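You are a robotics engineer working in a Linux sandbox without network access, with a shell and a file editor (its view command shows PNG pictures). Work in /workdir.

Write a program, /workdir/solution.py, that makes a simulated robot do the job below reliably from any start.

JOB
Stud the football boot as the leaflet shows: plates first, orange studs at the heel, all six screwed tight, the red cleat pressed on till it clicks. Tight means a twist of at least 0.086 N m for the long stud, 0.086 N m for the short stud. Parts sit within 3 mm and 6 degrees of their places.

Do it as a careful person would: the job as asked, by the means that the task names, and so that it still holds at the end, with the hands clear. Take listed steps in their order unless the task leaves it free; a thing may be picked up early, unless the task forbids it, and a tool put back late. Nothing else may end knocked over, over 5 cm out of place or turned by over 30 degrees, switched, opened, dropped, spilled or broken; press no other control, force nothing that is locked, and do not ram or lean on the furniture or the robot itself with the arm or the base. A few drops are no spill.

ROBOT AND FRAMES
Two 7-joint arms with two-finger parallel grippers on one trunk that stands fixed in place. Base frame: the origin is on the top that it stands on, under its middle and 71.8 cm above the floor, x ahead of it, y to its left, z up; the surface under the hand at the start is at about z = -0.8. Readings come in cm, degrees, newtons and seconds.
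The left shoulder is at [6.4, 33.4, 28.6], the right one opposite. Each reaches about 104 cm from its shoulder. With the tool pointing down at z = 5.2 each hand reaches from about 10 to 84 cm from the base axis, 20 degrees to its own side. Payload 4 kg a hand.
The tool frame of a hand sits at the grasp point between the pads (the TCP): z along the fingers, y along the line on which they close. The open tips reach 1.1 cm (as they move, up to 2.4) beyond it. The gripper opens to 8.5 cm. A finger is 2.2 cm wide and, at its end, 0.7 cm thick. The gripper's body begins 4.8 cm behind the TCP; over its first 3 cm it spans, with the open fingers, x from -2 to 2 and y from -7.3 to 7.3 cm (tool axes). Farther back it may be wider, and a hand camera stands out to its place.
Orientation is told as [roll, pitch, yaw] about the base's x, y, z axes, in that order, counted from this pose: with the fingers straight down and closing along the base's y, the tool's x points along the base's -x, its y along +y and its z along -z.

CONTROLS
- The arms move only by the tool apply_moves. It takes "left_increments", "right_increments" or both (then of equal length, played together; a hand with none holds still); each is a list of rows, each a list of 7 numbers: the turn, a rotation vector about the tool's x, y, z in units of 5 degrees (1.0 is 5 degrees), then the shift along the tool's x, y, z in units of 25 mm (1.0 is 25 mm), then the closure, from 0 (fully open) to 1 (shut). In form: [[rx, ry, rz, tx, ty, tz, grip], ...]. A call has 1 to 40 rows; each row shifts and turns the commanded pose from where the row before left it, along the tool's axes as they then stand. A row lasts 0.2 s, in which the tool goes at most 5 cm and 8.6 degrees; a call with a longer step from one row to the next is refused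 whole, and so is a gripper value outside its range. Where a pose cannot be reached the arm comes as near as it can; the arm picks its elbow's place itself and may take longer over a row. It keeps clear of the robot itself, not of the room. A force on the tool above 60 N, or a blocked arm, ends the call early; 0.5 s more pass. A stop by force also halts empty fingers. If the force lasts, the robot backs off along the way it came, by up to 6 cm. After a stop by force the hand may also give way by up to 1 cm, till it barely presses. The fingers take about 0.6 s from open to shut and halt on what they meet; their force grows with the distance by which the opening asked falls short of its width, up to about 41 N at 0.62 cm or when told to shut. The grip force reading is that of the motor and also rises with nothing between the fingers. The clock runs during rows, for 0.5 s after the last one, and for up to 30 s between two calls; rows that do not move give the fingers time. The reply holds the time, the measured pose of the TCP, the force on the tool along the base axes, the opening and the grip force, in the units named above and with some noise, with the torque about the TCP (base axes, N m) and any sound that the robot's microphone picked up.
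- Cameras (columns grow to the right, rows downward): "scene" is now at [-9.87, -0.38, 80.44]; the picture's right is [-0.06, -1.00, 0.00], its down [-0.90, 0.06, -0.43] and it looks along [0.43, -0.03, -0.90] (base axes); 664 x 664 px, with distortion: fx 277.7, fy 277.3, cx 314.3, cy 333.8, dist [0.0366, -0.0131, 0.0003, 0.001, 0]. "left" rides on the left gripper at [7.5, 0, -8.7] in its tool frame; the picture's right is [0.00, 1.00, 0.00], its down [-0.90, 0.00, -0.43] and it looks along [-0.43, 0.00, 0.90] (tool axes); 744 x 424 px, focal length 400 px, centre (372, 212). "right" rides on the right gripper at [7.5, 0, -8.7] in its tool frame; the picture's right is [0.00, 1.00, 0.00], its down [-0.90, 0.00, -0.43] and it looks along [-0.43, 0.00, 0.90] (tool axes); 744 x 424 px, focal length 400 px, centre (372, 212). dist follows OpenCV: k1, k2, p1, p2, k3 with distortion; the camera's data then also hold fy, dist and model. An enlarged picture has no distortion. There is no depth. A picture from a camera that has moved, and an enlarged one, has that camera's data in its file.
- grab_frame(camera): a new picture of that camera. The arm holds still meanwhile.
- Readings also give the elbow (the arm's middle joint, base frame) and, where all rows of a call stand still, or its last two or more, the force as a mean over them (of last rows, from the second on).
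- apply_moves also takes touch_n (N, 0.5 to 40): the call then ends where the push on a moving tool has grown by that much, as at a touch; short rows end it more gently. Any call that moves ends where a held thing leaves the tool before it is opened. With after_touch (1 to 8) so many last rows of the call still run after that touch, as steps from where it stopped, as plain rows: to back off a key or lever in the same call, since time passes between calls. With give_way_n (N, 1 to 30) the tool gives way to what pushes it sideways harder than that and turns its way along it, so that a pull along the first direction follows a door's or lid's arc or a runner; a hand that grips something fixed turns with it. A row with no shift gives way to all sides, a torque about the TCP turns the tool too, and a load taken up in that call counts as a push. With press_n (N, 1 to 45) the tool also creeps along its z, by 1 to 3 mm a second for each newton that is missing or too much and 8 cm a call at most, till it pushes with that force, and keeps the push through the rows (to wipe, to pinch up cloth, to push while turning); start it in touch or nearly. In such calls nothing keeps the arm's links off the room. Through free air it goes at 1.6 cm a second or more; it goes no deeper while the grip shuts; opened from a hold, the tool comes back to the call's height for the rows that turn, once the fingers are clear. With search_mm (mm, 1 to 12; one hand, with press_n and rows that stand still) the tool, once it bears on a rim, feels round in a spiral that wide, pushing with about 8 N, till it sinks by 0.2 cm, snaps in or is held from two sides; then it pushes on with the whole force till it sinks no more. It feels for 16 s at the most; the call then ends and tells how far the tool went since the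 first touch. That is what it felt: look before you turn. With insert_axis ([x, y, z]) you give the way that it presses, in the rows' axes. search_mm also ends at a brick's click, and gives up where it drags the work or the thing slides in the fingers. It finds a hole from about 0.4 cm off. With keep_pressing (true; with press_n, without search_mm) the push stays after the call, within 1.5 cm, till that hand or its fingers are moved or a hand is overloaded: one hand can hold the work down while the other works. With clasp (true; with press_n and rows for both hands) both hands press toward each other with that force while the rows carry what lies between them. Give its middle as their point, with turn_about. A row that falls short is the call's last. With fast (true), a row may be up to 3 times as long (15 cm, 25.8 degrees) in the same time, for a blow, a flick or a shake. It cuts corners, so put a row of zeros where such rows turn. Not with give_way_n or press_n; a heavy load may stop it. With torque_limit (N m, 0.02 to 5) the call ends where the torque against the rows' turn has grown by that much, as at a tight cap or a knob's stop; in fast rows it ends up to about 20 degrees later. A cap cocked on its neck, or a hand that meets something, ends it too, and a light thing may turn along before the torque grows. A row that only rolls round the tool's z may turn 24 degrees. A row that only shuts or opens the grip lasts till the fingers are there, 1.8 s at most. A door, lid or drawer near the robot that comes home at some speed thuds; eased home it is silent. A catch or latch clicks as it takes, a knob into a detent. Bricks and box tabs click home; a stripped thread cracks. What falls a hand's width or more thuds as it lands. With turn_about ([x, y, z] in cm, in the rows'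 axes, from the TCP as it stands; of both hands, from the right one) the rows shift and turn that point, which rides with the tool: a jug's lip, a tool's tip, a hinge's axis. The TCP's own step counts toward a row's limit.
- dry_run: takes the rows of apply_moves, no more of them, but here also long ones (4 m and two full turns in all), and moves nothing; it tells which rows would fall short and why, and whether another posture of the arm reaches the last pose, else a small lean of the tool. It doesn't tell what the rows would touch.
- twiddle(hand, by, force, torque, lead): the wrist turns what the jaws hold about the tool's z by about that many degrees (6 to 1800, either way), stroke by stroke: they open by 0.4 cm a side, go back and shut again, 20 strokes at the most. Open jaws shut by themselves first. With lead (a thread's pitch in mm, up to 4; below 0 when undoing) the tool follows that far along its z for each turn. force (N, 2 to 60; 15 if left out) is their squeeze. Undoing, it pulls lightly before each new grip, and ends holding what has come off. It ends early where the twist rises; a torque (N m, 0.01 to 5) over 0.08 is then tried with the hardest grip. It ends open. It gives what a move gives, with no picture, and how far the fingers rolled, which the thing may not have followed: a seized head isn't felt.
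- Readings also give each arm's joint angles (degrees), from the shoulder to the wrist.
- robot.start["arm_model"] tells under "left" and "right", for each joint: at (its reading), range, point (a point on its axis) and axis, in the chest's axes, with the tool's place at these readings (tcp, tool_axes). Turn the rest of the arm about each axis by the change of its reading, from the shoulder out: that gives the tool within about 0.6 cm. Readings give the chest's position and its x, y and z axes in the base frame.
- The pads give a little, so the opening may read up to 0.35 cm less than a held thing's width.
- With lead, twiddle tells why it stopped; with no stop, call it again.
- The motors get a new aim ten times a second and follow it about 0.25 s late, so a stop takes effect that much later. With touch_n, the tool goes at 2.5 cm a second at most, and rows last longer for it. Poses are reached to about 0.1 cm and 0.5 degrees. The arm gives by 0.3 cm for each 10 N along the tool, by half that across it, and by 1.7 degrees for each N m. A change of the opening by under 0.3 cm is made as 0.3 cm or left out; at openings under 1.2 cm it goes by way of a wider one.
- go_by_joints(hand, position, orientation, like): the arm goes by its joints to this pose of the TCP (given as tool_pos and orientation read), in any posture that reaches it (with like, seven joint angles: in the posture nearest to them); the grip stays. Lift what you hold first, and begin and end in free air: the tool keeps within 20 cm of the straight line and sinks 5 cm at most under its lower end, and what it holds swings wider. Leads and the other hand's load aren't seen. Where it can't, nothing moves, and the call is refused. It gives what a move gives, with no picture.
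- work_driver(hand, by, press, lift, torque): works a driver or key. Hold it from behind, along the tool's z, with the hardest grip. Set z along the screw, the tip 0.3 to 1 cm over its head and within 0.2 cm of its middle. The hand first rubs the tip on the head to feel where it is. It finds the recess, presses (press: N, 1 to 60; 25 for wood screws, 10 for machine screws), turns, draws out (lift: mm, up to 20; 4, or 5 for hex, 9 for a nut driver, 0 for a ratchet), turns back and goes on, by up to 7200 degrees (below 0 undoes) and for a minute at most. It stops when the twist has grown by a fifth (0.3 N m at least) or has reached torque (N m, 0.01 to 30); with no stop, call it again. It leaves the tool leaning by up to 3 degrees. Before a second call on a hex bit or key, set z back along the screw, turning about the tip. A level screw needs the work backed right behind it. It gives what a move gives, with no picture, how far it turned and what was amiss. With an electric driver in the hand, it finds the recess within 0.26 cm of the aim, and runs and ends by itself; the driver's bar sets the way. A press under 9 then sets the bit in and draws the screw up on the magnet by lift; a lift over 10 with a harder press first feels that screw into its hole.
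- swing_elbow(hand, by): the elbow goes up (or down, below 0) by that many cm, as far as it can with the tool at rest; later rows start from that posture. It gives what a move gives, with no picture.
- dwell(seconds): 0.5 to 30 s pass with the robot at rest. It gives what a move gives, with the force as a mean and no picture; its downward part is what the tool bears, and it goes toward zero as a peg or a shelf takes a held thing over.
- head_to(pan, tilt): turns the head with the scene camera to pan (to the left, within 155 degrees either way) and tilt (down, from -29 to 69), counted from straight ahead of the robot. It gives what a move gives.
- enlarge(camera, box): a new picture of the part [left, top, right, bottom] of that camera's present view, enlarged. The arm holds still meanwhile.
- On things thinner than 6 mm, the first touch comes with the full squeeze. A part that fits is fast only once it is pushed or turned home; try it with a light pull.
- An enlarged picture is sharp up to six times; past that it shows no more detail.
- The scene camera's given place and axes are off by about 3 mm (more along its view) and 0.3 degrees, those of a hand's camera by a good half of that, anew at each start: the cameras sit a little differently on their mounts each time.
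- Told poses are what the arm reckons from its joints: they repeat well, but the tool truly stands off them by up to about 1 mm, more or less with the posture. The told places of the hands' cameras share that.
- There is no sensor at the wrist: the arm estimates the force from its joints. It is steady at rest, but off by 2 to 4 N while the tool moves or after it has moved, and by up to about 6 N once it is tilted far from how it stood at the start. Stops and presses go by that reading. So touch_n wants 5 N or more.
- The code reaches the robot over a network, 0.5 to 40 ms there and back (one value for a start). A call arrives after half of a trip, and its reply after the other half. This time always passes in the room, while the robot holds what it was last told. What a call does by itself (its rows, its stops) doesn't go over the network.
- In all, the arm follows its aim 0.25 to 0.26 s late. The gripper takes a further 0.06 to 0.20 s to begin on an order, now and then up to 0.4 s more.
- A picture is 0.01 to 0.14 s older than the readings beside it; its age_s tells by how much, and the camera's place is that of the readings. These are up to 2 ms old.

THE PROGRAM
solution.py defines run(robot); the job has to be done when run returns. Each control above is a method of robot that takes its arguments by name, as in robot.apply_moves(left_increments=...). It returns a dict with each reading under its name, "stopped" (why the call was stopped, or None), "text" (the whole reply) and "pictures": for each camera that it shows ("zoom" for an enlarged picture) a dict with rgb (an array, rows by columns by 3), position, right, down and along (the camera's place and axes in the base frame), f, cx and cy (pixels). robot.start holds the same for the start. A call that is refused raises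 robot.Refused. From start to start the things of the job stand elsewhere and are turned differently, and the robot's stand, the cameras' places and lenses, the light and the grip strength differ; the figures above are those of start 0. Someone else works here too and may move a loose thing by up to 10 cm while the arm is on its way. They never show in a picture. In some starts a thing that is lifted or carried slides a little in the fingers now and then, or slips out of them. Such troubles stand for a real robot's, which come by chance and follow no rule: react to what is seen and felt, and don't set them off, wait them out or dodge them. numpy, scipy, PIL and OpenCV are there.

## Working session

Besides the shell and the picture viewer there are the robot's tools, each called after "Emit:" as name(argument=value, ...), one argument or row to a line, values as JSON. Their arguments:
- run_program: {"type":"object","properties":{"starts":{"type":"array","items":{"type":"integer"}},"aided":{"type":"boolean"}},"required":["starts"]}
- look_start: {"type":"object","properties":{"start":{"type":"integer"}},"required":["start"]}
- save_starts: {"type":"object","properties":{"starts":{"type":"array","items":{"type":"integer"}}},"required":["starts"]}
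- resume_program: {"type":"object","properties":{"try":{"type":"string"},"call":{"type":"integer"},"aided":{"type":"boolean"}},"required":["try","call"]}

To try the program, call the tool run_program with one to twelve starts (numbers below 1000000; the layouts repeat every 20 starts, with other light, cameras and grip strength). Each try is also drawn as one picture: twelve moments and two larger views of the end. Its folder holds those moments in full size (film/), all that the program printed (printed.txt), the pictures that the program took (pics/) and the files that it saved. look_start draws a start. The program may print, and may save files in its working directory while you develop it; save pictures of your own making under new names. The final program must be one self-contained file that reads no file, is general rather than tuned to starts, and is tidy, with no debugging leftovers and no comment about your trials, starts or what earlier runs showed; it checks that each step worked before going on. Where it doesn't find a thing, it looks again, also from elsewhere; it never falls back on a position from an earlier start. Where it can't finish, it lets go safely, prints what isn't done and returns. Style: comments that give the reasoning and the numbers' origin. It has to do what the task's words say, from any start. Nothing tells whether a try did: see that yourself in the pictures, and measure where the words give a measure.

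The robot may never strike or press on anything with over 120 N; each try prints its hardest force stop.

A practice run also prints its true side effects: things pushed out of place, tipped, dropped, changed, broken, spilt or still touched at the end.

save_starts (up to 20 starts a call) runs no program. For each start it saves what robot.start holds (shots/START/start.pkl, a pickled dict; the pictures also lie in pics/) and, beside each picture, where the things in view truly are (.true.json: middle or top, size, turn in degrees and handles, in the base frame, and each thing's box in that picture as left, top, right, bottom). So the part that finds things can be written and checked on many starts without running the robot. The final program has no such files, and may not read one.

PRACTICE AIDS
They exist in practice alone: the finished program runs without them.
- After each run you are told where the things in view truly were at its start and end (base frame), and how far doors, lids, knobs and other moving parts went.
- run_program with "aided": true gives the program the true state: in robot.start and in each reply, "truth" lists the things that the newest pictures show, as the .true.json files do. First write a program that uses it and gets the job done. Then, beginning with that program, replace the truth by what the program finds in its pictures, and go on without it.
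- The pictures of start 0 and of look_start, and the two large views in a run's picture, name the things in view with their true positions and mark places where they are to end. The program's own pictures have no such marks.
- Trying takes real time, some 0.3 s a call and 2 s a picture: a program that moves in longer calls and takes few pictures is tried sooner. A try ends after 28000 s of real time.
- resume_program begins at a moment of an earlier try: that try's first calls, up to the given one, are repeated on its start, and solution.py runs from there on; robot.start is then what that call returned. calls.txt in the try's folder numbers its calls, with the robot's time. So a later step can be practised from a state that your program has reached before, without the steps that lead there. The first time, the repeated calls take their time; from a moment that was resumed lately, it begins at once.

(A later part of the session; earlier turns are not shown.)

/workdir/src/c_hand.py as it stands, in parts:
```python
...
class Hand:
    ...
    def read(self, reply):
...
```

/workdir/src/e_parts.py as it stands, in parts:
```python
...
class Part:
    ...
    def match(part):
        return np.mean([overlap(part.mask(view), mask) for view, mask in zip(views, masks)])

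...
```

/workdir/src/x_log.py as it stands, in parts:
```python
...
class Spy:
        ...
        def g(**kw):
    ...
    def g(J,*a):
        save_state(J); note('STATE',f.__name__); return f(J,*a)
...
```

```bash
cd /workdir && for r in 3 0; do echo == $r; grep  ' cal \|height\|TROUBLE\|SITE\|TEXT\| touch\|search\|in hand' runs/017_start$r/notes.txt | grep -v 'row 1.\]\|nothing moved' | cut -c1-150 | awk '/SITE red/{f=1} f||/cal/'; done
```

```text
== 3
32 65s cal right [ 20.44 5.79 14.44 267.61 0.1 -0.12 0.17 -0.19 -0.04 0.04] [0.87 0.87 0.74 0.89]
53 108s cal left [ 20.37 5.76 14.42 267.66 -0.08 0.01 -0.2 -0.11 -0.15 0.04] [0.77 0.76 0.81 0.79]
147 246s SITE red cleat
170 280s in hand [ 0.04 0.02 -0.07] [20.37 5.85 19.19] 0.77 0.84 2.16 centr [20.3, 5.8, 19.1] y-168.0 t0
176 288s touch [-0. 0.03 0.2 ] [ 0.6 -0.3 5.1]
177 288s TEXT ['the right tool went since the first touch: [0.0, 0.02, -0.01]']
190 320s TEXT ['heard: snap']
191 322s TEXT ['stopped in row 2 (right hand): the held thing left the tool; the commanded pose is now the measured one']
197 332s height 0.11 True
198 333s SITE first long stud on the black plate
225 371s in hand [-0.01 0.01 0.03] [18.61 13.45 19.31] 0.83 0.73 1.73 long [18.6, 13.5, 19.3] y-121.0 t0
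230 377s touch [-0.02 0.03 0.57] [ 0.9 -2.6 4.6]
343 586s height 0.17 False
344 587s SITE second long stud on the black plate
369 628s in hand [-0.03 -0. 0.06] [22.52 13.37 19.25] 0.81 0.89 1.68 long [22.5, 13.4, 19.3] y62.0 t0
375 636s touch [0.01 0.03 0.56] [ 1. -0.3 6. ]
459 803s height 0.2 False
460 804s SITE first short stud on the blue plate
483 841s in hand [-0.03 -0.01 -0.02] [17.41 1.74 19.15] 0.79 0.85 1.8 short [17.4, 1.7, 19.1] y180.0 t0
488 847s touch [0.01 0.02 0.63] [ 1.1 -0.1 -0.2]
623 1086s height 0.16 False
624 1087s SITE second short stud on the blue plate
645 1124s in hand [-0.04 0.01 -0.06] [22.57 1.24 19.1 ] 0.83 0.92 1.73 short [22.5, 1.2, 19.0] y114.0 t0
650 1131s touch [0.05 0.02 0.64] [ 0.4 -0.7 0.3]
789 1377s TEXT ['stopped in row 1 (right hand): the held thing left the tool; the commanded pose is now the measured one']
789 1377s height 0.17 False
790 1378s SITE first short stud on the green plate
818 1418s in hand [-0.03 0.01 0.06] [17.71 -4.19 18.95] 0.77 0.92 1.8 short [17.7, -4.2, 18.9] y-4.0 t0
827 1429s touch [ 0. -0.02 0.59] [ 0.3 -2.9 5.4]
970 1684s height 0.19 False
971 1685s SITE second short stud on the green plate
997 1722s in hand [ 0. 0. -0.02] [21.24 -4.91 18.98] 0.86 0.75 1.73 short [21.2, -4.9, 18.9] y146.0 t0
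1001 1728s touch [0.02 0.01 0.67] [ 1.2 -1.3 0.4]
1002 1728s TEXT ['the right tool went since the first touch: [0.02, -0.02, -0.03]', 'stopped in row 8 (right hand): it sank and bears again, or is hel
1002 1734s search [ 0.05 -0.01 0.64] [ 1.1 -0.3 -0.1]
1030 1809s TEXT ['stopped in row 24 (right hand): the held thing left the tool; the commanded pose is now the measured one']
1031 1817s TROUBLE turning the second short stud on the green plate was stopped
1123 1977s TROUBLE the second short stud on the green plate is not between the fingers
== 0
28 60s cal right [ 24.6 1.62 14.27 267.17 -0.08 -0.17 0.09 0.04 0.13 -0.03] [0.76 0.74 0.73 0.82]
50 106s cal left [ 24.61 1.62 14.16 266.86 -0.05 0.03 -0. -0.34 -0.21 0.01] [0.71 0.7 0.76 0.77]
148 254s SITE red cleat
171 288s in hand [-0.01 0.01 -0.03] [24.57 1.73 18.91] 0.75 0.84 2.16 centr [24.6, 1.8, 18.8] y-30.0 t0
174 292s touch [0.04 0.05 0.05] [ 0.5 1.7 -0.1]
175 292s TEXT ['the right tool went since the first touch: [0.03, -0.01, 0.0]']
188 325s TEXT ['heard: snap']
189 327s TEXT ['stopped in row 2 (right hand): the held thing left the tool; the commanded pose is now the measured one']
195 336s height 0.18 True
196 338s SITE first long stud on the black plate
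219 373s in hand [ 0.02 0.02 -0.02] [23.19 9.42 18.98] 0.8 0.63 1.72 long [23.2, 9.4, 18.8] y-33.0 t0
227 383s touch [ 0.06 -0.01 0.76] [-0.6 0.5 -0.4]
228 383s TEXT ['the right tool went since the first touch: [-0.26, 0.02, -0.06]', 'stopped in row 8 (right hand): it sank and bears again, or is held 
228 392s search [-0.2 0.02 0.69] [ 1.5 1.1 -1. ]
309 561s height 0.28 False
310 562s TROUBLE the first long stud on the black plate stands 2.8 mm too high
339 608s height 0.29 False
340 609s TROUBLE the first long stud on the black plate stands 2.9 mm too high
370 654s height 0.27 False
371 655s TROUBLE the first long stud on the black plate stands 2.7 mm too high
406 706s height 0.26 False
407 707s TROUBLE the first long stud on the black plate stands 2.6 mm too high
407 707s SITE second long stud on the black plate
430 744s in hand [-0.05 -0. 0.05] [26.39 10.55 19.05] 0.85 0.69 1.81 long [26.4, 10.5, 19.0] y-138.0 t0
438 753s touch [0.01 0.02 0.63] [-2. 2.2 6.5]
444 760s TROUBLE the second long stud on the black plate is not in its place
498 845s TROUBLE no loose long stud is to be seen
550 921s TROUBLE no loose long stud is to be seen
613 1016s TROUBLE no loose long stud is to be seen
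613 1016s SITE first short stud on the blue plate
636 1046s in hand [-0.06 0.02 -0.03] [21.1 -1.28 18.9 ] 0.82 0.7 1.72 short [21.1, -1.2, 18.8] y-62.0 t0
641 1053s touch [0.02 0.03 0.67] [ 0.6 2.1 -1.9]
642 1053s TEXT ['the right tool went since the first touch: [0.0, 0.01, -0.08]', 'stopped in row 8 (right hand): it sank and bears again, or is held f
642 1064s search [0.05 0.03 0.59] [-0.7 0.7 -0.1]
780 1318s height 0.24 False
781 1319s TROUBLE the first short stud on the blue plate stands 2.4 mm too high
802 1350s SITE second short stud on the blue plate
826 1387s in hand [-0.12 0. 0.15] [26.23 -1.69 18.76] 0.81 0.77 1.81 short [26.4, -1.7, 18.8] y131.0 t0
830 1392s touch [-0.02 0.02 0.57] [-1. 2.1 4.9]
967 1640s height 0.24 False
968 1641s TROUBLE the second short stud on the blue plate stands 2.4 mm too high
989 1670s SITE first short stud on the green plate
1003 1691s TROUBLE the short stud is no longer where it was
1025 1724s in hand [-0.04 0.04 0.02] [21.31 -7.25 18.82] 0.79 0.78 1.81 short [21.4, -7.2, 18.7] y-94.0 t0
1028 1728s touch [ 0.03 -0.02 0.64] [-1.9 1.2 4.4]
1056 1804s TEXT ['stopped in row 24 (right hand): the held thing left the tool; the commanded pose is now the measured one']
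1057 1811s TROUBLE turning the first short stud on the green plate was stopped
1160 1986s TROUBLE the right hand was stopped on its way
1166 1994s SITE second short stud on the green plate
1190 2032s in hand [-0.09 0.02 0.06] [24.89 -7.04 18.77] 0.82 0.89 1.68 short [25.0, -7.0, 18.7] y-71.0 t0
1193 2037s touch [ 0.05 -0.01 0.59] [-2.5 2.3 5.3]
1202 2047s TROUBLE the boot has moved
1209 2054s TROUBLE the boot has moved
1216 2060s TROUBLE the boot has moved
1223 2067s TROUBLE the boot has moved
```

```bash
cd /workdir && cat > ends.py <<'EOF'
import sys,re
for r in sys.argv[2:]:
    L=open(r+'/notes.txt').read().split('\n'); print('==',r)
    for i,l in enumerate(L):
        if 'SITE' in l and 'stud' in l: print(l)
        if ' stroke ' in l:
            nxt=[x for x in L[i+1:i+8] if 'TEXT' not in x][:int(sys.argv[1])]
            if not all(' stroke ' in x for x in nxt):
                m=re.match(r'(.*?) \[(.*?)\] (.*)',l); g=m[2].split(', ')
                print('  ',m[1].replace(' stroke',''),' '.join(g[-5:]),'|',re.sub(r' +',' ',m[3]).replace(', ',','))
EOF
python ends.py 3 runs/017_start3 runs/017_start0 | cut -c1-150; grep -A3 '^444 ' runs/017_start0/notes.txt | cut -c1-200; grep '^1202 ' runs/017_start0/notes.txt | cut -c1-200
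```

```text
== runs/017_start3
198 333s SITE first long stud on the black plate
   320 547s 2430.0 1.63 1.63 1.63 1.68 1.68 | 19.7 [0. 0.02 0.12] [ 1.4 0.7 -1.5] long [18.8,13.5,15.8] y-34.0 t0
   325 558s 2452.5 1.68 1.73 1.8 | 21.9 [-0.09 0.06 0.13] [ 0.7 0.6 -0.9] long [18.8,13.5,15.8] y-44.0 t0
   330 564s 2475.0 1.73 1.68 1.75 | 19.9 [-0.1 0.08 0.08] [0.1 2.1 0.1] long [18.8,13.6,15.8] y-50.0 t0
344 587s SITE second long stud on the black plate
   411 744s 1890.0 1.68 1.68 | 19.3 [ 0.07 -0.07 0.04] [ 3. -2.7 -0.7] long [22.7,13.4,15.9] y-42.0 t0
   438 771s 2160.0 1.68 1.68 1.68 1.68 1.75 | 20.9 [ 0.02 -0. 0.14] [ 2.2 -0.1 -0.5] long [22.7,13.4,15.8] y57.0 t0
   446 783s 2216.25 1.8 1.8 1.75 1.68 1.75 | 19.6 [0.03 0.1 0.15] [ 2.1 2.7 -0.8] long [22.7,13.5,15.8] y46.0 t0
460 804s SITE first short stud on the blue plate
   601 1058s 2160.0 1.63 1.63 1.63 1.63 1.68 | 19.6 [-0.09 0.05 -0. ] [ 1.2 -0.1 -0.5] short [17.6,1.7,15.5] y179.0 t0
   606 1065s 2182.5 1.68 1.73 1.8 | 23.4 [-0.09 -0.03 0.01] [ 1.8 -1. -0.9] short [17.5,1.7,15.5] y172.0 t0
   611 1072s 2205.0 1.68 1.68 1.75 | 20.4 [-0.02 -0.12 0.07] [-0.6 -3.6 -1.3] short [17.3,1.6,15.5] y165.0 t0
624 1087s SITE second short stud on the blue plate
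   763 1345s 2160.0 1.8 1.8 1.8 1.8 1.75 | 23.1 [ 0.08 -0.04 0.01] [ 1.7 0.7 -0.8] short [22.7,1.3,15.5] y117.0 t0
   770 1354s 2205.0 1.75 1.73 1.68 1.73 1.8 | 22.6 [ 0.04 -0.02 0.04] [ 0. -0.8 -1.5] short [22.8,1.3,15.5] y104.0 t0
   777 1362s 2250.0 1.8 1.8 1.73 1.68 1.75 | 21.7 [ 0.09 -0.07 -0. ] [ 2.6 -2.7 -1.3] short [22.9,1.2,15.5] y98.0 t0
790 1378s SITE first short stud on the green plate
   947 1652s 2205.0 1.68 1.68 1.73 1.73 1.75 | 22.9 [-0.2 -0.35 -0.05] [ 0.1 -8.1 0.2] short [17.6,-4.6,15.6] y-32.0 t0
   954 1662s 2250.0 1.75 1.8 1.75 1.68 1.68 | 19.8 [-0.4 -0.43 -0.08] [ -5.2 -11. -1.2] green [19.0,-4.8,14.9] y-96.0 t0
   958 1668s 2261.25 1.68 1.75 | 21.7 [-0.1 -0.3 -0.09] [ -3. -11. -2.4] short [17.2,-4.7,15.5] y-47.0 t0
971 1685s SITE second short stud on the green plate
   1018 1772s 540.0 1.8 1.8 | 23.7 [-0.06 0.06 -0. ] [-1.5 -0.5 -0.2] short [21.3,-5.1,15.9] y-31.0 t0
   1022 1786s 810.0 1.8 1.8 | 23.2 [-0.04 0.12 0.04] [-2.1 1.3 -0.8] short [21.3,-5.1,15.8] y59.0 t0
   1026 1800s 1080.0 1.8 1.8 | 22.5 [-0.05 0.1 0.02] [-1.3 0.9 -1.5] short [21.3,-5.1,15.8] y148.0 t0
   1105 1946s 2025.0 1.8 1.75 1.68 1.68 1.68 | 19.3 [ 0.11 -0.6 -0.09] [ 2.6 -15.7 0.5] short [21.1,-5.6,15.6] y86.0 t0
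   1112 1955s 2070.0 1.8 1.8 1.73 1.68 1.75 | 23.3 [ 0.02 -0.12 -0.06] [ 1. -9.9 -1.8] short [21.4,-5.3,15.5] y98.0 t0
   1119 1965s 2115.0 1.75 1.8 1.75 1.68 1.68 | 19.4 [ 0.06 -0.31 -0.03] [ 1.6 -15. 0.2] short [21.1,-5.4,15.6] y86.0 t0
== runs/017_start0
196 338s SITE first long stud on the black plate
   264 501s 1890.0 1.64 1.64 | 23.7 [-0.05 0.13 0.06] [ 0.7 5.2 -2.6] long [22.8,9.5,15.6] y-134.0 t0
   291 528s 2160.0 1.64 1.68 1.68 1.68 1.72 | 24.9 [-0.02 0.04 0.12] [ 0.1 5.2 -0.7] long [22.8,9.5,15.6] y-37.0 t0
   296 539s 2182.5 1.72 1.76 1.81 | 26.0 [-0.12 0.13 0.09] [-1.1 3.5 -1.5] long [22.7,9.5,15.6] y-46.0 t0
   321 579s 2205.0 1.68 1.72 1.76 | 25.3 [-0.14 0.13 0.02] [-0.6 4.7 -1.1] long [22.7,9.7,15.6] y-55.0 t0
   326 586s 2227.5 1.76 1.68 1.76 | 23.6 [-0.16 0.22 0.01] [-3.7 6.2 -2.6] long [22.6,9.8,15.6] y-56.0 t0
   352 627s 2261.25 1.76 1.68 1.68 1.76 | 27.2 [-0.13 0.24 -0.01] [-3.6 5.7 -1.8] long [22.5,10.1,15.6] y-65.0 t0
   358 634s 2295.0 1.81 1.76 1.68 1.76 | 25.6 [-0.2 0.34 -0. ] [-0.4 11.7 -1.5] long [22.5,10.2,15.6] y-68.0 t0
   385 676s 2351.25 1.76 1.72 1.72 1.76 1.81 | 24.0 [-0.02 0.2 0.05] [-1.2 5.7 -1. ] long [22.4,10.4,15.6] y-75.0 t0
   394 686s 2418.75 1.81 1.76 1.68 1.72 1.81 | 24.7 [0.11 0.28 0.05] [-0.1 7. -1.9] long [22.4,10.6,15.6] y-94.0 t0
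407 707s SITE second long stud on the black plate
613 1016s SITE first short stud on the blue plate
   755 1283s 2160.0 1.68 1.68 1.64 1.64 1.64 | 23.7 [-0.1 0.1 -0.01] [ 0.5 3.4 -0.5] short [21.2,-1.3,15.3] y-47.0 t0
   761 1292s 2193.75 1.64 1.68 1.68 1.76 | 25.9 [-0.13 0.01 -0. ] [-0.9 3. 0. ] short [21.1,-1.4,15.3] y-71.0 t0
   768 1302s 2238.75 1.81 1.81 1.72 1.68 1.76 | 25.6 [-0.15 -0.19 0.06] [-1.6 -1.3 0.2] short [20.9,-1.5,15.3] y-82.0 t0
802 1350s SITE second short stud on the blue plate
   943 1608s 2160.0 1.68 1.68 1.68 1.64 1.68 | 23.4 [0.06 0.03 0.05] [-0.4 5.5 -1.9] short [26.3,-1.8,15.3] y133.0 t0
   949 1617s 2193.75 1.68 1.68 1.72 1.81 | 24.0 [ 0.16 -0.03 0.05] [ 0.3 0.7 -2.1] short [26.3,-1.8,15.3] y117.0 t0
   955 1625s 2227.5 1.76 1.72 1.68 1.76 | 25.5 [ 0.11 -0.07 0.05] [-0.1 -2.5 -1.5] short [26.4,-1.9,15.3] y109.0 t0
989 1670s SITE first short stud on the green plate
   1044 1766s 540.0 1.64 1.64 | 23.5 [0.02 0.05 0.06] [-2.6 2.1 -1.9] short [21.4,-7.3,15.7] y82.0 t0
   1048 1780s 810.0 1.64 1.64 | 23.3 [0.01 0.06 0.05] [ 0.6 4.9 -2. ] short [21.4,-7.3,15.6] y171.0 t0
   1052 1795s 1080.0 1.64 1.64 | 23.4 [0.02 0.05 0.08] [-1.8 1.7 -2.3] short [21.4,-7.3,15.5] y-99.0 t0
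   1145 1965s 2115.0 1.68 1.68 1.68 1.68 1.68 | 23.5 [-0.15 -0.34 0.03] [ -5.9 -15.3 3.1] short [20.9,-7.4,15.3] y87.0 t0
   1149 1972s 2126.25 1.68 1.76 | 25.3 [ 0.01 -0.1 -0.04] [ -2.1 -12.9 -1.4] short [20.9,-7.4,15.2] y83.0 t0
   1156 1981s 2171.25 1.68 1.72 1.72 1.68 1.76 | 26.6 [-0.15 0.24 -0.07] [-5.3 -5.5 -1.7] short [20.9,-6.7,15.3] y56.0 t0
1166 1994s SITE second short stud on the green plate
444 760s pin [ 23.88 2.96 14.16 269.66] [-0.02 -0.05 0. 2.59] [0.78]
444 760s is on [ 0.32 -0.06 0. ] 0.69 0.61 long [26.3, 10.5, 16.0] y-138.0 t0
444 760s TROUBLE the second long stud on the black plate is not in its place
444 760s STATE fit
447 767s find 739 [ 24.1 2.93 14.16 267.32] 0.81
447 767s find 255 [ 45.98 -24.66 -0.84 4.63] 0.86
447 767s find 272 [ 31.75 -24.11 -0.84 4.94] 0.99
1202 2047s find 739 [ 23.68 2.92 14.16 263.74] 0.67
1202 2047s TROUBLE the boot has moved
1202 2047s STATE fit
1202 2047s STATE is_on
```

```bash
cd /workdir && awk '$1>1031 && $1<1125' runs/017_start3/notes.txt | grep 'stroke\| pin' | sed 's/, /,/g; s/  */ /g; s/ stroke//' | cut -c1-130; awk '$1>=1098 && $1<=1123' runs/017_start3/trace.txt | sed 's/ q \[[^]]*\]//; s/apply r//' | cut -c1-130
```

```text
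1035 1822s pin [ 20.07 5.03 14.42 264.92] [-0.01 0.01 -0. -0.64] [0.51]
1041 1839s 1350.0 [1.8,1.8] 20.0 [ 0.06 0.04 -0.06] [ 5.5 -0.3 -0.1] short [21.3,-5.1,15.7] y-34.0 t0
1046 1847s 1395.0 [1.75,1.75] 23.2 [-0. 0.12 -0.04] [ 0.9 1.6 -1.6] short [21.3,-5.1,15.7] y-80.0 t0
1050 1854s 1440.0 [1.75,1.75] 22.1 [ 0.03 0.08 -0. ] [ 0.5 2.3 -0.4] short [21.3,-5.1,15.6] y-126.0 t0
1054 1861s 1485.0 [1.75,1.75] 19.2 [0.07 0.09 0.06] [ 0.4 3.6 -0.4] short [21.3,-5.1,15.6] y-172.0 t0
1058 1868s 1530.0 [1.75,1.75] 19.5 [0.04 0.08 0.08] [-2.3 1.4 0.4] short [21.3,-5.1,15.6] y142.0 t0
1062 1875s 1575.0 [1.75,1.75] 19.2 [0.1 0.05 0.05] [ 0.5 2.5 -1.6] short [21.3,-5.1,15.6] y95.0 t0
1066 1882s 1620.0 [1.75,1.73] 19.1 [ 0.13 0.03 -0.01] [ 0.9 1.6 -0.6] short [21.3,-5.1,15.6] y48.0 t0
1070 1888s 1665.0 [1.73,1.68] 17.6 [0.12 0.03 0.03] [ 0.4 4.1 -0.9] short [21.3,-5.1,15.6] y-3.0 t0
1074 1895s 1710.0 [1.68,1.68] 19.6 [ 0.07 0.06 -0.01] [ 0.7 2. -1. ] short [21.3,-5.1,15.6] y-50.0 t0
1078 1902s 1755.0 [1.68,1.68] 19.7 [0.1 0.05 0.02] [ 0.7 2.3 -0.6] short [21.3,-5.1,15.6] y-95.0 t0
1082 1908s 1800.0 [1.63,1.63] 19.9 [ 0.06 0.05 -0.01] [ 1.8 3. -0.4] short [21.3,-5.1,15.6] y-140.0 t0
1086 1915s 1845.0 [1.68,1.63] 18.9 [0.09 0.05 0.04] [ 0.2 4.2 -1.1] short [21.3,-5.1,15.6] y175.0 t0
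1090 1922s 1890.0 [1.68,1.73] 20.7 [ 0.12 -0.02 -0.02] [0.3 0.2 0. ] short [21.3,-5.2,15.5] y135.0 t0
1094 1929s 1935.0 [1.68,1.75] 21.1 [ 0.09 -0.21 -0.03] [ 1.8 -4.1 -0.6] short [21.4,-5.4,15.5] y120.0 t0
1098 1936s 1980.0 [1.75,1.8] 20.8 [ 0.1 -0.51 -0.06] [ 1.5 -9.1 -1.6] short [21.2,-5.6,15.5] y108.0 t0
1105 1946s 2025.0 [1.8,1.75,1.68,1.68,1.68] 19.3 [ 0.11 -0.6 -0.09] [ 2.6 -15.7 0.5] short [21.1,-5.6,15.6] y86.0 t0
1112 1955s 2070.0 [1.8,1.8,1.73,1.68,1.75] 23.3 [ 0.02 -0.12 -0.06] [ 1. -9.9 -1.8] short [21.4,-5.3,15.5] y98.0 t0
1119 1965s 2115.0 [1.75,1.8,1.75,1.68,1.68] 19.4 [ 0.06 -0.31 -0.03] [ 1.6 -15. 0.2] short [21.1,-5.4,15.6] y86.0 t0
1098 1936.3  6  [21.64,-5.77,17.35] [0.5,0.3,152.8] F [1.5,-9.1,-1.6] g 1.8 20.8 short [21.2,-5.6,15.5] y108.0 t0 
1099 1938.0  2  [21.65,-5.76,17.39] [0.6,0.4,152.8] F [0.3,-1.6,-1.8] g 2.33 0.1 short [21.3,-5.7,15.5] y108.0 t0 
1100 1938.9  2  [21.66,-5.76,17.4] [0.6,0.4,152.8] F [0.3,-1.7,-1.9] g 2.33 0.0 short [21.3,-5.7,15.5] y108.0 t0 
1101 1941.8  10  [21.71,-5.6,17.29] [0.7,-0.3,-163.0] F [3.2,-14.3,0.8] g 1.8 23.4 short [21.4,-5.8,15.5] y110.0 t0 
1102 1942.7  2  [21.71,-5.65,17.28] [0.9,-0.1,-174.1] F [5.5,-16.0,2.7] g 1.75 22.3 short [21.2,-5.8,15.5] y107.0 t0 
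1103 1943.8  2  [21.7,-5.72,17.27] [0.8,-0.1,174.7] F [2.9,-16.3,5.0] g 1.68 19.9 short [21.1,-5.7,15.5] y106.0 t0 
1104 1945.0  2  [21.63,-5.85,17.3] [0.8,-0.1,163.4] F [3.9,-16.8,0.0] g 1.68 19.2 short [21.0,-5.7,15.6] y98.0 t0 
1105 1945.9  2  [21.65,-5.86,17.31] [0.6,0.3,152.5] F [2.6,-15.7,0.5] g 1.68 19.3 short [21.1,-5.6,15.6] y86.0 t0 
1106 1947.8  2  [21.65,-5.93,17.27] [0.6,0.3,152.5] F [-0.2,-0.6,-0.4] g 2.33 0.1 short [21.1,-5.7,15.5] y86.0 t0 
1107 1948.7  2  [21.65,-5.94,17.27] [0.6,0.3,152.5] F [-0.1,-0.5,-0.5] g 2.33 0.2 short [21.1,-5.7,15.5] y86.0 t0 
1108 1951.6  10  [21.66,-5.22,17.33] [0.4,-0.4,-163.0] F [2.9,-12.6,1.3] g 1.8 22.9 short [21.6,-5.3,15.5] y100.0 t0 
1109 1952.5  2  [21.73,-5.24,17.33] [0.0,-0.1,-173.8] F [4.4,-11.3,0.4] g 1.8 23.9 short [21.5,-5.3,15.5] y100.0 t0 
1110 1953.5  2  [21.76,-5.27,17.34] [0.4,-0.3,174.5] F [4.1,-11.4,-0.9] g 1.73 21.8 short [21.4,-5.3,15.5] y100.0 t0 
1111 1954.4  2  [21.67,-5.34,17.33] [0.3,-0.1,163.7] F [2.6,-11.8,-2.3] g 1.68 20.6 short [21.4,-5.3,15.5] y99.0 t0 
1112 1955.4  2  [21.56,-5.38,17.33] [0.4,-0.3,152.4] F [1.0,-9.9,-1.8] g 1.75 23.3 short [21.4,-5.3,15.5] y98.0 t0 
1113 1956.9  2  [21.59,-5.4,17.31] [0.4,-0.2,152.5] F [2.0,-0.7,-1.8] g 2.35 0.0 short [21.4,-5.4,15.5] y98.0 t0 
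1114 1957.8  2  [21.59,-5.41,17.31] [0.4,-0.2,152.5] F [2.0,-0.8,-1.7] g 2.35 0.1 short [21.4,-5.4,15.5] y98.0 t0 
1115 1960.7  10  [21.7,-5.35,17.36] [0.2,-0.2,-162.9] F [3.1,-14.7,2.4] g 1.75 23.0 short [21.5,-5.4,15.5] y99.0 t0 
1116 1961.6  2  [21.64,-5.36,17.34] [0.5,-0.3,-173.8] F [2.4,-13.3,0.4] g 1.8 24.2 short [21.2,-5.4,15.5] y98.0 t0 
1117 1962.5  2  [21.72,-5.44,17.37] [0.4,0.1,174.9] F [3.7,-13.8,-0.8] g 1.75 22.3 short [21.2,-5.4,15.6] y98.0 t0 
1118 1963.7  2  [21.67,-5.57,17.31] [0.5,0.0,163.4] F [5.7,-16.4,0.7] g 1.68 19.9 short [21.2,-5.5,15.5] y96.0 t0 
1119 1964.6  2  [21.6,-5.57,17.35] [0.6,0.3,152.1] F [1.6,-15.0,0.2] g 1.68 19.4 short [21.1,-5.4,15.6] y86.0 t0 
1120 1967.2  2  [21.58,-5.76,17.29] [0.6,0.3,152.1] F [0.6,-1.2,-0.1] g 2.33 0.1 short [21.1,-5.6,15.5] y86.0 t0 
1121 1968.1  2  [21.58,-5.76,17.29] [0.6,0.3,152.1] F [0.6,-1.2,-0.1] g 2.33 0.0 short [21.1,-5.6,15.5] y86.0 t0 
1122 1975.4  10  [21.9,-4.94,17.39] [-0.3,0.4,-163.8] F [4.5,-10.7,-2.4] g 2.59 40.3 short [22.2,-5.3,15.5] y95.0 t0 
1123 1976.7  2  [21.95,-4.95,17.38] [-0.3,0.4,-163.9] F [0.2,-0.7,-0.9] g 2.59 7.1 short [22.2,-5.3,15.5] y95.0 t0 
```

```bash
cd /workdir && wc -l runs/0{08,09,10,11,12}_start0/printed.txt; ls runs/010_start0 runs/011_start0; cut -c1-150 runs/009_start0/printed.txt | tail -45
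```

```text
   21 runs/008_start0/printed.txt
   50 runs/009_start0/printed.txt
    6 runs/010_start0/printed.txt
   25 runs/011_start0/printed.txt
   20 runs/012_start0/printed.txt
  122 total
runs/010_start0:
calls.txt
film
film.png
log.pkl
pics
printed.txt
solution.py

runs/011_start0:
calls.txt
film
film.png
log.pkl
pics
printed.txt
solution.py
turn 43 92.2 [26.17 -8.55 17.85] 146.6 F [ 3.  -0.8 -1.9] Tz -0.01 gap 1.68 17.1 q3,7 13.1 -79.5 | [26.1, -8.5] -146.0 14.9 []
back 50 98.3 [26.14 -8.54 17.9 ] 26.8 F [-0.8 -0.8  0.2] Tz -0.07 gap 1.81 19.6 q3,7 -27.5 147.4 | [26.1, -8.5] -146.0 14.9 []
turn 63 104.6 [26.19 -8.59 17.85] 146.5 F [ 1.2 -1.5  0. ] Tz 0.02 gap 1.68 16.9 q3,7 13.1 -79.7 | [26.1, -8.5] -12.0 14.9 []
back 71 111.3 [26.16 -8.52 17.91] 27.1 F [ 0.1 -1.2  2.8] Tz 0.12 gap 1.81 19.9 q3,7 -32.8 145.2 | [26.1, -8.5] -12.0 14.9 []
turn 80 116.3 [26.08 -8.49 17.82] 147.0 F [ 0.1 -1.1 -0.6] Tz -0.08 gap 1.76 19.3 q3,7 6.4 -81.8 | [26.1, -8.5] 112.0 14.8 []
back 86 122.4 [26.16 -8.51 17.92] 27.1 F [ 0.9 -1.2 -0.5] Tz 0.01 gap 1.81 23.3 q3,7 -33.3 144.9 | [26.1, -8.5] 112.0 14.8 []
turn 95 127.3 [26.07 -8.49 17.85] 147.2 F [-2.2  2.4  0.6] Tz -0.1 gap 1.81 22.9 q3,7 9.2 -80.9 | [26.1, -8.5] -129.0 14.7 []
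side 97 129.3 [26.58 -8.5  17.34] 176.8 F [1.3 1.  0.8] Tz 0.08 gap 2.37 0.1 q3,7 4.1 -51.9 | [26.1, -8.5] -129.0 14.7 []
back 102 132.1 [26.64 -8.25 17.34] -149.9 F [ 2.2  1.6 -1.3] Tz 0.07 gap 1.68 19.8 q3,7 -2.3 -20.4 | [26.1, -8.5] -128.0 14.7 []
turn 108 134.5 [26.59 -8.89 17.34] 144.1 F [ 2.6 -0.4 -1. ] Tz -0.03 gap 1.68 19.2 q3,7 8.6 -82.6 | [26.1, -8.5] 166.0 14.7 []
back 113 138.5 [26.61 -8.21 17.34] -150.0 F [ 2.9  1.4 -1.4] Tz 0.09 gap 1.81 23.9 q3,7 -4.0 -21.2 | [26.1, -8.5] 166.0 14.7 []
turn 118 140.8 [26.57 -8.88 17.32] 143.7 F [ 2.5 -2.6  0.5] Tz 0.04 gap 1.81 23.7 q3,7 7.0 -83.7 | [26.1, -8.5] 100.0 14.7 []
back 123 144.8 [26.6  -8.27 17.35] -149.8 F [-0.1 -2.3  0.6] Tz -0.05 gap 1.68 20.0 q3,7 -5.5 -21.8 | [26.1, -8.5] 99.0 14.7 []
turn 133 147.9 [26.55 -8.82 17.32] 144.4 F [ 0.5 -0.9 -2. ] Tz 0.07 gap 1.68 19.6 q3,7 5.5 -83.4 | [26.1, -8.5] 33.0 14.7 []
back 137 151.5 [26.62 -8.24 17.34] -149.9 F [ 0.4  2.1 -1.6] Tz 0.04 gap 1.81 23.4 q3,7 -6.8 -22.3 | [26.1, -8.5] 33.0 14.7 []
turn 142 153.8 [26.57 -8.86 17.31] 144.0 F [ 0.8 -1.2 -0.9] Tz -0.14 gap 1.81 23.8 q3,7 4.4 -84.3 | [26.1, -8.5] -33.0 14.7 []
back 147 157.8 [26.62 -8.23 17.43] -150.1 F [3.1 1.1 0.8] Tz 0.03 gap 1.68 19.3 q3,7 -8.0 -23.2 | [26.1, -8.5] -36.0 14.7 []
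turn 154 160.1 [26.59 -8.88 17.41] 143.8 F [ 2.1 -3.6 -1. ] Tz -0.02 gap 1.68 19.6 q3,7 3.2 -85.0 | [26.1, -8.5] -103.0 14.7 []
back 160 164.1 [26.6  -8.24 17.37] -149.9 F [-0.5  2.2 -0.7] Tz 0.04 gap 1.81 24.4 q3,7 -9.2 -23.2 | [26.1, -8.5] -103.0 14.7 []
turn 165 166.4 [26.56 -8.85 17.36] 144.0 F [-1.2 -0.8  0.3] Tz 0.16 gap 1.81 23.3 q3,7 2.2 -84.7 | [26.1, -8.5] -169.0 14.7 []
back 170 170.0 [26.6  -8.24 17.38] -149.8 F [-0.4  1.1 -3.2] Tz 0.06 gap 1.68 19.8 q3,7 -10.1 -23.5 | [26.1, -8.5] -171.0 14.7 []
turn 177 172.3 [26.55 -8.85 17.32] 144.0 F [ 2.  -2.5 -2.1] Tz -0.09 gap 1.68 19.4 q3,7 1.4 -85.5 | [26.1, -8.5] 123.0 14.6 []
back 183 176.3 [26.56 -8.26 17.37] -150.0 F [-0.3  0.2  0.4] Tz 0.0 gap 1.81 23.9 q3,7 -10.9 -24.2 | [26.1, -8.5] 122.0 14.6 []
turn 190 179.4 [26.53 -8.84 17.36] 144.2 F [ 0.6 -3.8 -2. ] Tz -0.13 gap 1.81 23.9 q3,7 0.5 -85.1 | [26.1, -8.5] 57.0 14.6 []
back 196 183.8 [26.59 -8.25 17.34] -150.0 F [ 0.9 -0.2 -1. ] Tz 0.07 gap 1.68 19.9 q3,7 -11.8 -24.2 | [26.1, -8.5] 54.0 14.6 []
turn 202 186.2 [26.56 -8.86 17.32] 144.0 F [-0.5 -1.  -1.3] Tz 0.0 gap 1.68 20.6 q3,7 -0.1 -85.6 | [26.1, -8.5] -12.0 14.6 []
back 207 189.8 [26.6  -8.24 17.35] -150.0 F [-0.3  1.8 -1.2] Tz 0.02 gap 1.81 23.6 q3,7 -12.4 -24.8 | [26.1, -8.5] -12.0 14.6 []
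turn 213 192.1 [26.56 -8.85 17.33] 143.9 F [ 1.1 -4.5 -1.4] Tz 0.05 gap 1.81 23.9 q3,7 -0.7 -86.1 | [26.1, -8.5] -78.0 14.6 []
back 219 196.1 [26.61 -8.21 17.41] -149.9 F [ 3.6 -2.  -0.8] Tz -0.09 gap 1.68 19.5 q3,7 -13.1 -24.6 | [26.1, -8.5] -81.0 14.6 []
turn 228 199.1 [26.57 -8.89 17.39] 144.7 F [ 2.6 -0.7 -1.3] Tz 0.06 gap 1.68 19.3 q3,7 -1.5 -85.8 | [26.1, -8.5] -147.0 14.6 ['stopped in row 9 (right
rest 231 200.3 [26.57 -8.89 17.39] 144.7 F [ 1.5  0.  -1.3] Tz 0.04 gap 1.68 19.5 q3,7 -1.5 -85.8 | [26.1, -8.5] -147.0 14.6 []
back 236 204.4 [26.57 -8.23 17.38] -148.8 F [-0.2  3.7 -0.5] Tz -0.01 gap 1.81 40.8 q3,7 -13.7 -24.2 | [26.1, -8.5] -147.0 14.6 []
more 239 205.9 [26.59 -8.26 17.38] -151.5 F [-0.7  3.4  0.1] Tz 0.04 gap 1.81 40.4 q3,7 -13.2 -26.7 | [26.1, -8.5] -149.0 14.6 []
more 242 207.5 [26.6  -8.29 17.4 ] -154.7 F [-0.3  3.6 -0.4] Tz 0.09 gap 1.81 40.8 q3,7 -12.6 -29.6 | [26.1, -8.5] -153.0 14.6 []
more 245 209.0 [26.61 -8.32 17.4 ] -157.8 F [-1.3  2.8 -1.6] Tz 0.1 gap 1.81 41.0 q3,7 -12.1 -32.5 | [26.1, -8.5] -156.0 14.6 []
more 248 210.5 [26.63 -8.33 17.38] -160.6 F [-0.9  2.7 -1.3] Tz 0.12 gap 1.81 40.6 q3,7 -11.6 -35.1 | [26.1, -8.5] -159.0 14.6 []
more 251 212.1 [26.64 -8.36 17.38] -163.8 F [-0.3  3.5 -2.3] Tz 0.04 gap 1.81 41.1 q3,7 -11.0 -38.0 | [26.1, -8.5] -162.0 14.6 []
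more 254 213.6 [26.65 -8.44 17.37] -166.9 F [ 0.5  3.6 -2. ] Tz -0.02 gap 1.81 41.1 q3,7 -10.4 -40.8 | [26.1, -8.5] -165.0 14.6 []
more 257 215.2 [26.65 -8.46 17.37] -169.6 F [ 0.6  3.8 -1.6] Tz 0.02 gap 1.81 41.2 q3,7 -9.9 -43.3 | [26.1, -8.5] -167.0 14.6 []
more 260 216.7 [26.65 -8.49 17.37] -172.7 F [-0.6  3.6 -1.6] Tz 0.1 gap 1.81 40.6 q3,7 -9.4 -46.2 | [26.1, -8.5] -171.0 14.6 []
more 263 218.8 [26.65 -8.57 17.38] 177.2 F [-0.6  2.2 -0.8] Tz 0.01 gap 1.81 40.6 q3,7 -7.6 -55.6 | [26.1, -8.5] 179.0 14.6 []
more 268 221.0 [26.66 -8.66 17.37] 167.3 F [-0.1  1.8 -2. ] Tz -0.04 gap 1.81 40.7 q3,7 -5.9 -64.7 | [26.1, -8.5] 169.0 14.6 []
more 272 223.1 [26.62 -8.75 17.38] 157.4 F [ 0.9  1.  -0.5] Tz 0.02 gap 1.81 40.7 q3,7 -4.2 -73.9 | [26.1, -8.5] 160.0 14.6 []
more 276 225.3 [26.58 -8.83 17.38] 147.2 F [-0.1  0.7 -0.2] Tz 0.06 gap 1.81 41.0 q3,7 -2.5 -83.4 | [26.1, -8.5] 149.0 14.6 []
off 277 226.4 [26.53 -8.87 20.41] 147.2 F [-1.8  1.8 -1.5] Tz -0.1 gap 2.37 0.0 q3,7 -2.6 -83.2 | [26.1, -8.5] 149.0 14.6 []
```

```bash
cd /workdir && cut -c1-330 runs/010_start0/printed.txt; echo; cut -c1-170 runs/011_start0/printed.txt; echo; cut -c1-170 runs/012_start0/printed.txt
```

```text
turn 232.6 [26.57 -8.93 17.33] 144.3 F [-1.4  1.3 -1.1] Tz 0.16 gap 1.76 20.7 | [26.1, -8.6] 86.0 14.6 [([24.5, 0.3], -93.0)] []
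turn 239.6 [26.52 -8.98 17.34] 143.8 F [-0.2 -2.6 -0.2] Tz 0.11 gap 1.68 17.1 | [26.1, -8.7] 78.0 14.6 [([24.5, 0.2], -93.0)] []
turn 244.8 [26.71 -8.68 17.29] -172.3 F [-2.1  3.   0.1] Tz 0.08 gap 1.68 19.2 | [26.1, -8.8] 78.0 14.6 [([24.5, 0.1], -93.0)] ['stopped in row 5 (right hand): the torque grew by the amount asked; the commanded pose is now the measured one']
rest 246.0 [26.73 -8.7  17.27] -172.5 F [-2.9  2.5  0.3] Tz 0.17 gap 1.68 19.6 | [26.1, -8.8] 77.0 14.6 [([24.6, 0.1], -93.0)] []
turn 250.0 [26.77 -8.93 17.11] 177.2 F [-0.9  1.3 -1.4] Tz 0.14 gap 1.72 20.8 | [26.2, -8.9] 69.0 14.6 [([24.6, 0.0], -93.0)] ['stopped in row 6 (right hand): the torque grew by the amount asked; the commanded pose is now the measured one']
rest 251.1 [26.77 -8.97 17.06] 177.3 F [-0.3 -0.3 -2.5] Tz 0.1 gap 1.68 20.0 | [26.2, -9.0] 65.0 14.6 [([24.6, 0.0], -93.0)] []

back 229.3 [26.63 -8.24 17.4 ] -149.7 F [ 0.   3.6 -2.9] T [-0.01, -0.07, 0.05] gap 1.68 18.0 | [26.1, -8.5] 144.0 14.6 [([24.5, 0.4], -93.0)] []
turn 231.4 [26.65 -8.66 17.36] 170.1 F [-0.5  2.3 -1.4] T [-0.54, -0.07, 0.16] gap 1.68 18.3 | [26.1, -8.6] 105.0 14.6 [([24.5, 0.4], -93.0)] []
back 234.8 [26.56 -8.29 17.37] -149.8 F [ 0.3  0.9 -0.7] T [-0.19, 0.05, 0.12] gap 1.72 18.7 | [26.1, -8.6] 103.0 14.6 [([24.5, 0.3], -93.0)] []
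s 236.1 [26.61 -8.33 17.35] -152.9 F [-1.8  0.2 -0.7] T [-0.18, -0.13, 0.11] gap 1.68 18.9 | [26.1, -8.6] 97.0 14.6 [([24.5, 0.3], -93.0)] []
s 237.5 [26.63 -8.37 17.35] -155.8 F [ 1.1  0.6 -1.3] T [-0.18, -0.07, 0.25] gap 1.72 19.8 | [26.1, -8.6] 96.0 14.6 [([24.5, 0.3], -93.0)] []
s 239.6 [26.64 -8.42 17.34] -158.9 F [ 1.9  2.1 -1.1] T [-0.31, 0.15, 0.15] gap 1.68 18.9 | [26.1, -8.6] 92.0 14.6 [([24.5, 0.3], -93.0)] []
s 240.9 [26.61 -8.43 17.34] -161.9 F [ 0.5  0.7 -0.8] T [-0.33, 0.05, 0.17] gap 1.72 19.5 | [26.1, -8.6] 92.0 14.6 [([24.5, 0.3], -93.0)] []
s 242.2 [26.62 -8.45 17.35] -164.8 F [0.1 1.1 0.1] T [-0.35, -0.06, 0.11] gap 1.76 20.4 | [26.1, -8.6] 92.0 14.6 [([24.5, 0.3], -93.0)] []
s 243.6 [26.63 -8.48 17.36] -167.9 F [0.4 1.5 0.8] T [-0.3, -0.05, 0.1] gap 1.76 21.3 | [26.1, -8.6] 92.0 14.6 [([24.5, 0.3], -93.0)] []
s 244.9 [26.68 -8.51 17.37] -170.6 F [-0.2  1.9 -0.5] T [-0.56, -0.21, 0.14] gap 1.76 21.1 | [26.1, -8.6] 92.0 14.6 [([24.5, 0.3], -93.0)] []
s 246.3 [26.68 -8.53 17.38] -173.6 F [-0.3  1.5 -1.2] T [-0.49, -0.19, 0.15] gap 1.81 21.9 | [26.1, -8.6] 92.0 14.6 [([24.5, 0.3], -93.0)] []
s 247.6 [26.69 -8.56 17.39] -176.8 F [ 0.8  2.  -1.6] T [-0.49, -0.01, 0.13] gap 1.81 21.8 | [26.1, -8.6] 92.0 14.6 [([24.5, 0.3], -93.0)] []
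s 248.9 [26.71 -8.62 17.41] -179.8 F [ 1.1 -0.3 -1. ] T [-0.27, 0.07, 0.16] gap 1.81 21.6 | [26.1, -8.6] 92.0 14.6 [([24.5, 0.3], -93.0)] []
s 250.3 [26.71 -8.65 17.42] 177.2 F [ 0.4  1.3 -1.5] T [-0.43, 0.1, 0.18] gap 1.81 21.8 | [26.1, -8.6] 92.0 14.6 [([24.5, 0.3], -93.0)] []
s 251.6 [26.7  -8.67 17.41] 174.1 F [ 0.9  0.5 -0.8] T [-0.28, 0.09, 0.02] gap 1.76 21.5 | [26.1, -8.6] 92.0 14.6 [([24.5, 0.3], -93.0)] []
s 253.0 [26.69 -8.7  17.42] 171.1 F [ 0.3  0.7 -1.8] T [-0.26, -0.04, 0.02] gap 1.76 20.9 | [26.1, -8.6] 92.0 14.6 [([24.5, 0.3], -93.0)] []
s 254.3 [26.69 -8.73 17.42] 167.8 F [ 3.   0.7 -1.6] T [-0.42, 0.14, -0.01] gap 1.76 20.2 | [26.1, -8.6] 92.0 14.6 [([24.5, 0.3], -93.0)] []
s 255.6 [26.67 -8.76 17.43] 164.8 F [ 0.5  0.5 -1.8] T [-0.19, 0.14, -0.03] gap 1.72 19.2 | [26.1, -8.6] 92.0 14.6 [([24.5, 0.3], -93.0)] []
s 257.0 [26.68 -8.8  17.45] 161.6 F [ 2.  -0.7 -2.1] T [-0.18, -0.01, -0.01] gap 1.68 18.5 | [26.1, -8.6] 92.0 14.6 [([24.5, 0.3], -93.0)] []
s 258.3 [26.65 -8.81 17.45] 159.0 F [ 1.5 -1.3 -2.2] T [-0.37, 0.1, 0.02] gap 1.64 18.4 | [26.1, -8.6] 92.0 14.6 [([24.5, 0.3], -93.0)] []
s 259.7 [26.62 -8.84 17.38] 156.3 F [ 1.3 -1.1 -1.4] T [-0.43, 0.01, 0.15] gap 1.68 18.3 | [26.1, -8.6] 91.0 14.6 [([24.5, 0.3], -93.0)] []
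s 261.0 [26.57 -8.85 17.38] 153.2 F [ 0.7 -1.9 -0.3] T [-0.25, 0.05, 0.21] gap 1.72 19.3 | [26.1, -8.6] 91.0 14.6 [([24.5, 0.3], -93.0)] []
s 262.3 [26.53 -8.87 17.35] 150.2 F [-1.8 -0.9 -2.5] T [-0.32, -0.03, 0.16] gap 1.76 19.9 | [26.1, -8.6] 91.0 14.6 [([24.5, 0.3], -93.0)] []
s 263.7 [26.53 -8.9  17.35] 147.3 F [ 0.2  1.2 -1.5] T [-0.42, -0.05, 0.13] gap 1.76 20.6 | [26.1, -8.6] 91.0 14.6 [([24.5, 0.3], -93.0)] []
s 265.0 [26.51 -8.92 17.36] 144.1 F [-1.1  0.7 -1.2] T [-0.34, -0.03, 0.07] gap 1.76 20.8 | [26.1, -8.6] 91.0 14.6 [([24.5, 0.3], -93.0)] []

back 269.2 [26.59 -8.37 17.48] -150.1 F [ 1.3 -1.4 -0.9] T [-0.21, -0.1, -0.05] gap 1.72 40.7 | [26.1, -8.7] 91.0 14.6 [([24.5, 0.3], -93.0)] []
s 270.8 [26.61 -8.45 17.39] -155.0 F [ 1.6 -1.5 -0.5] T [-0.39, -0.09, -0.07] gap 1.68 40.9 | [26.1, -8.7] 91.0 14.6 [([24.5, 0.2], -93.0)] []
s 272.3 [26.65 -8.49 17.4 ] -159.8 F [ 1.3 -1.4 -0.8] T [-0.32, 0.1, 0.14] gap 1.68 40.8 | [26.1, -8.7] 90.0 14.6 [([24.5, 0.2], -93.0)] []
s 273.8 [26.68 -8.53 17.42] -164.7 F [ 1.8 -2.6 -0.4] T [-0.43, -0.07, 0.11] gap 1.68 40.9 | [26.1, -8.7] 86.0 14.6 [([24.5, 0.2], -93.0)] []
s 275.4 [26.69 -8.58 17.42] -169.6 F [ 2.2 -2.7  0.1] T [-0.28, 0.11, 0.32] gap 1.68 41.1 | [26.1, -8.7] 82.0 14.6 [([24.5, 0.2], -93.0)] []
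s 276.9 [26.72 -8.63 17.41] -174.6 F [ 2.7 -2.8  0.7] T [-0.06, -0.02, 0.43] gap 1.72 40.1 | [26.1, -8.7] 78.0 14.6 [([24.5, 0.2], -93.0)] []
s 278.4 [26.68 -8.67 17.44] -179.7 F [ 1.8 -2.9  0.3] T [-0.15, 0.0, 0.42] gap 1.76 40.5 | [26.1, -8.7] 78.0 14.6 [([24.5, 0.2], -93.0)] []
s 280.0 [26.67 -8.74 17.44] 175.2 F [ 1.  -3.5  0.8] T [-0.04, -0.15, 0.25] gap 1.76 40.9 | [26.1, -8.7] 77.0 14.6 [([24.5, 0.2], -93.0)] []
s 281.5 [26.61 -8.81 17.34] 170.2 F [-0.6 -4.   0.6] T [-0.1, -0.26, 0.27] gap 1.81 41.2 | [26.1, -8.7] 75.0 14.6 [([24.5, 0.2], -93.0)] []
s 283.1 [26.57 -8.85 17.34] 165.2 F [-1.1 -4.  -0.9] T [-0.08, -0.34, 0.17] gap 1.81 40.4 | [26.1, -8.7] 75.0 14.6 [([24.5, 0.2], -93.0)] []
s 284.6 [26.59 -8.89 17.35] 160.1 F [-1.5 -3.8 -0.9] T [-0.04, -0.45, 0.11] gap 1.81 40.3 | [26.1, -8.7] 75.0 14.6 [([24.5, 0.2], -93.0)] []
s 286.1 [26.56 -8.92 17.35] 155.0 F [-2.2 -2.8  0. ] T [-0.24, -0.28, 0.01] gap 1.76 40.9 | [26.1, -8.7] 75.0 14.6 [([24.5, 0.2], -93.0)] []
s 287.7 [26.53 -8.94 17.36] 149.8 F [-3.9 -2.2  0.1] T [-0.16, -0.43, 0.0] gap 1.72 41.2 | [26.1, -8.7] 75.0 14.6 [([24.5, 0.2], -93.0)] []
s 289.2 [26.5  -8.97 17.37] 144.8 F [-1.5 -4.  -0.2] T [-0.06, -0.24, 0.1] gap 1.68 41.0 | [26.1, -8.7] 75.0 14.6 [([24.5, 0.2], -93.0)] []
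back 293.6 [26.65 -8.49 17.37] -150.0 F [ 0.5 -0.8 -0.9] T [-0.32, -0.15, 0.03] gap 1.81 41.0 | [26.1, -8.8] 75.0 14.6 [([24.5, 0.1], -93.0)] []
turn 296.5 [26.5  -9.06 17.38] 144.2 F [-2.5 -1.4 -0.3] T [-0.55, 0.01, 0.15] gap 1.68 40.4 | [26.1, -8.8] 75.0 14.6 [([24.5, 0.1], -93.0)] []
back 300.7 [26.64 -8.5  17.37] -150.0 F [ 2.2 -1.1 -1.8] T [-0.33, 0.07, 0.07] gap 1.81 40.7 | [26.1, -8.9] 75.0 14.6 [([24.5, 0.0], -94.0)] []
turn 303.8 [26.77 -8.95 17.46] 144.0 F [ 1.7  2.5 -0.6] T [-0.42, 0.19, 0.12] gap 0.0 33.0 | [24.7, -8.8] 67.0 14.6 [([23.9, 0.2], -98.0)] ['stopped in row 12 (right hand
back 309.1 [26.76 -8.42 17.36] -150.1 F [ 1.9  1.5 -0.6] T [-0.24, 0.35, 0.1] gap 0.0 32.7 | [24.6, -8.9] 66.0 14.6 [([23.8, 0.1], -98.0)] []
turn 312.0 [26.77 -8.95 17.39] 144.0 F [ 0.8  1.3 -1.8] T [-0.38, 0.2, 0.09] gap 0.0 32.7 | [24.6, -8.9] 66.0 14.6 [([23.8, 0.1], -98.0)] []
```

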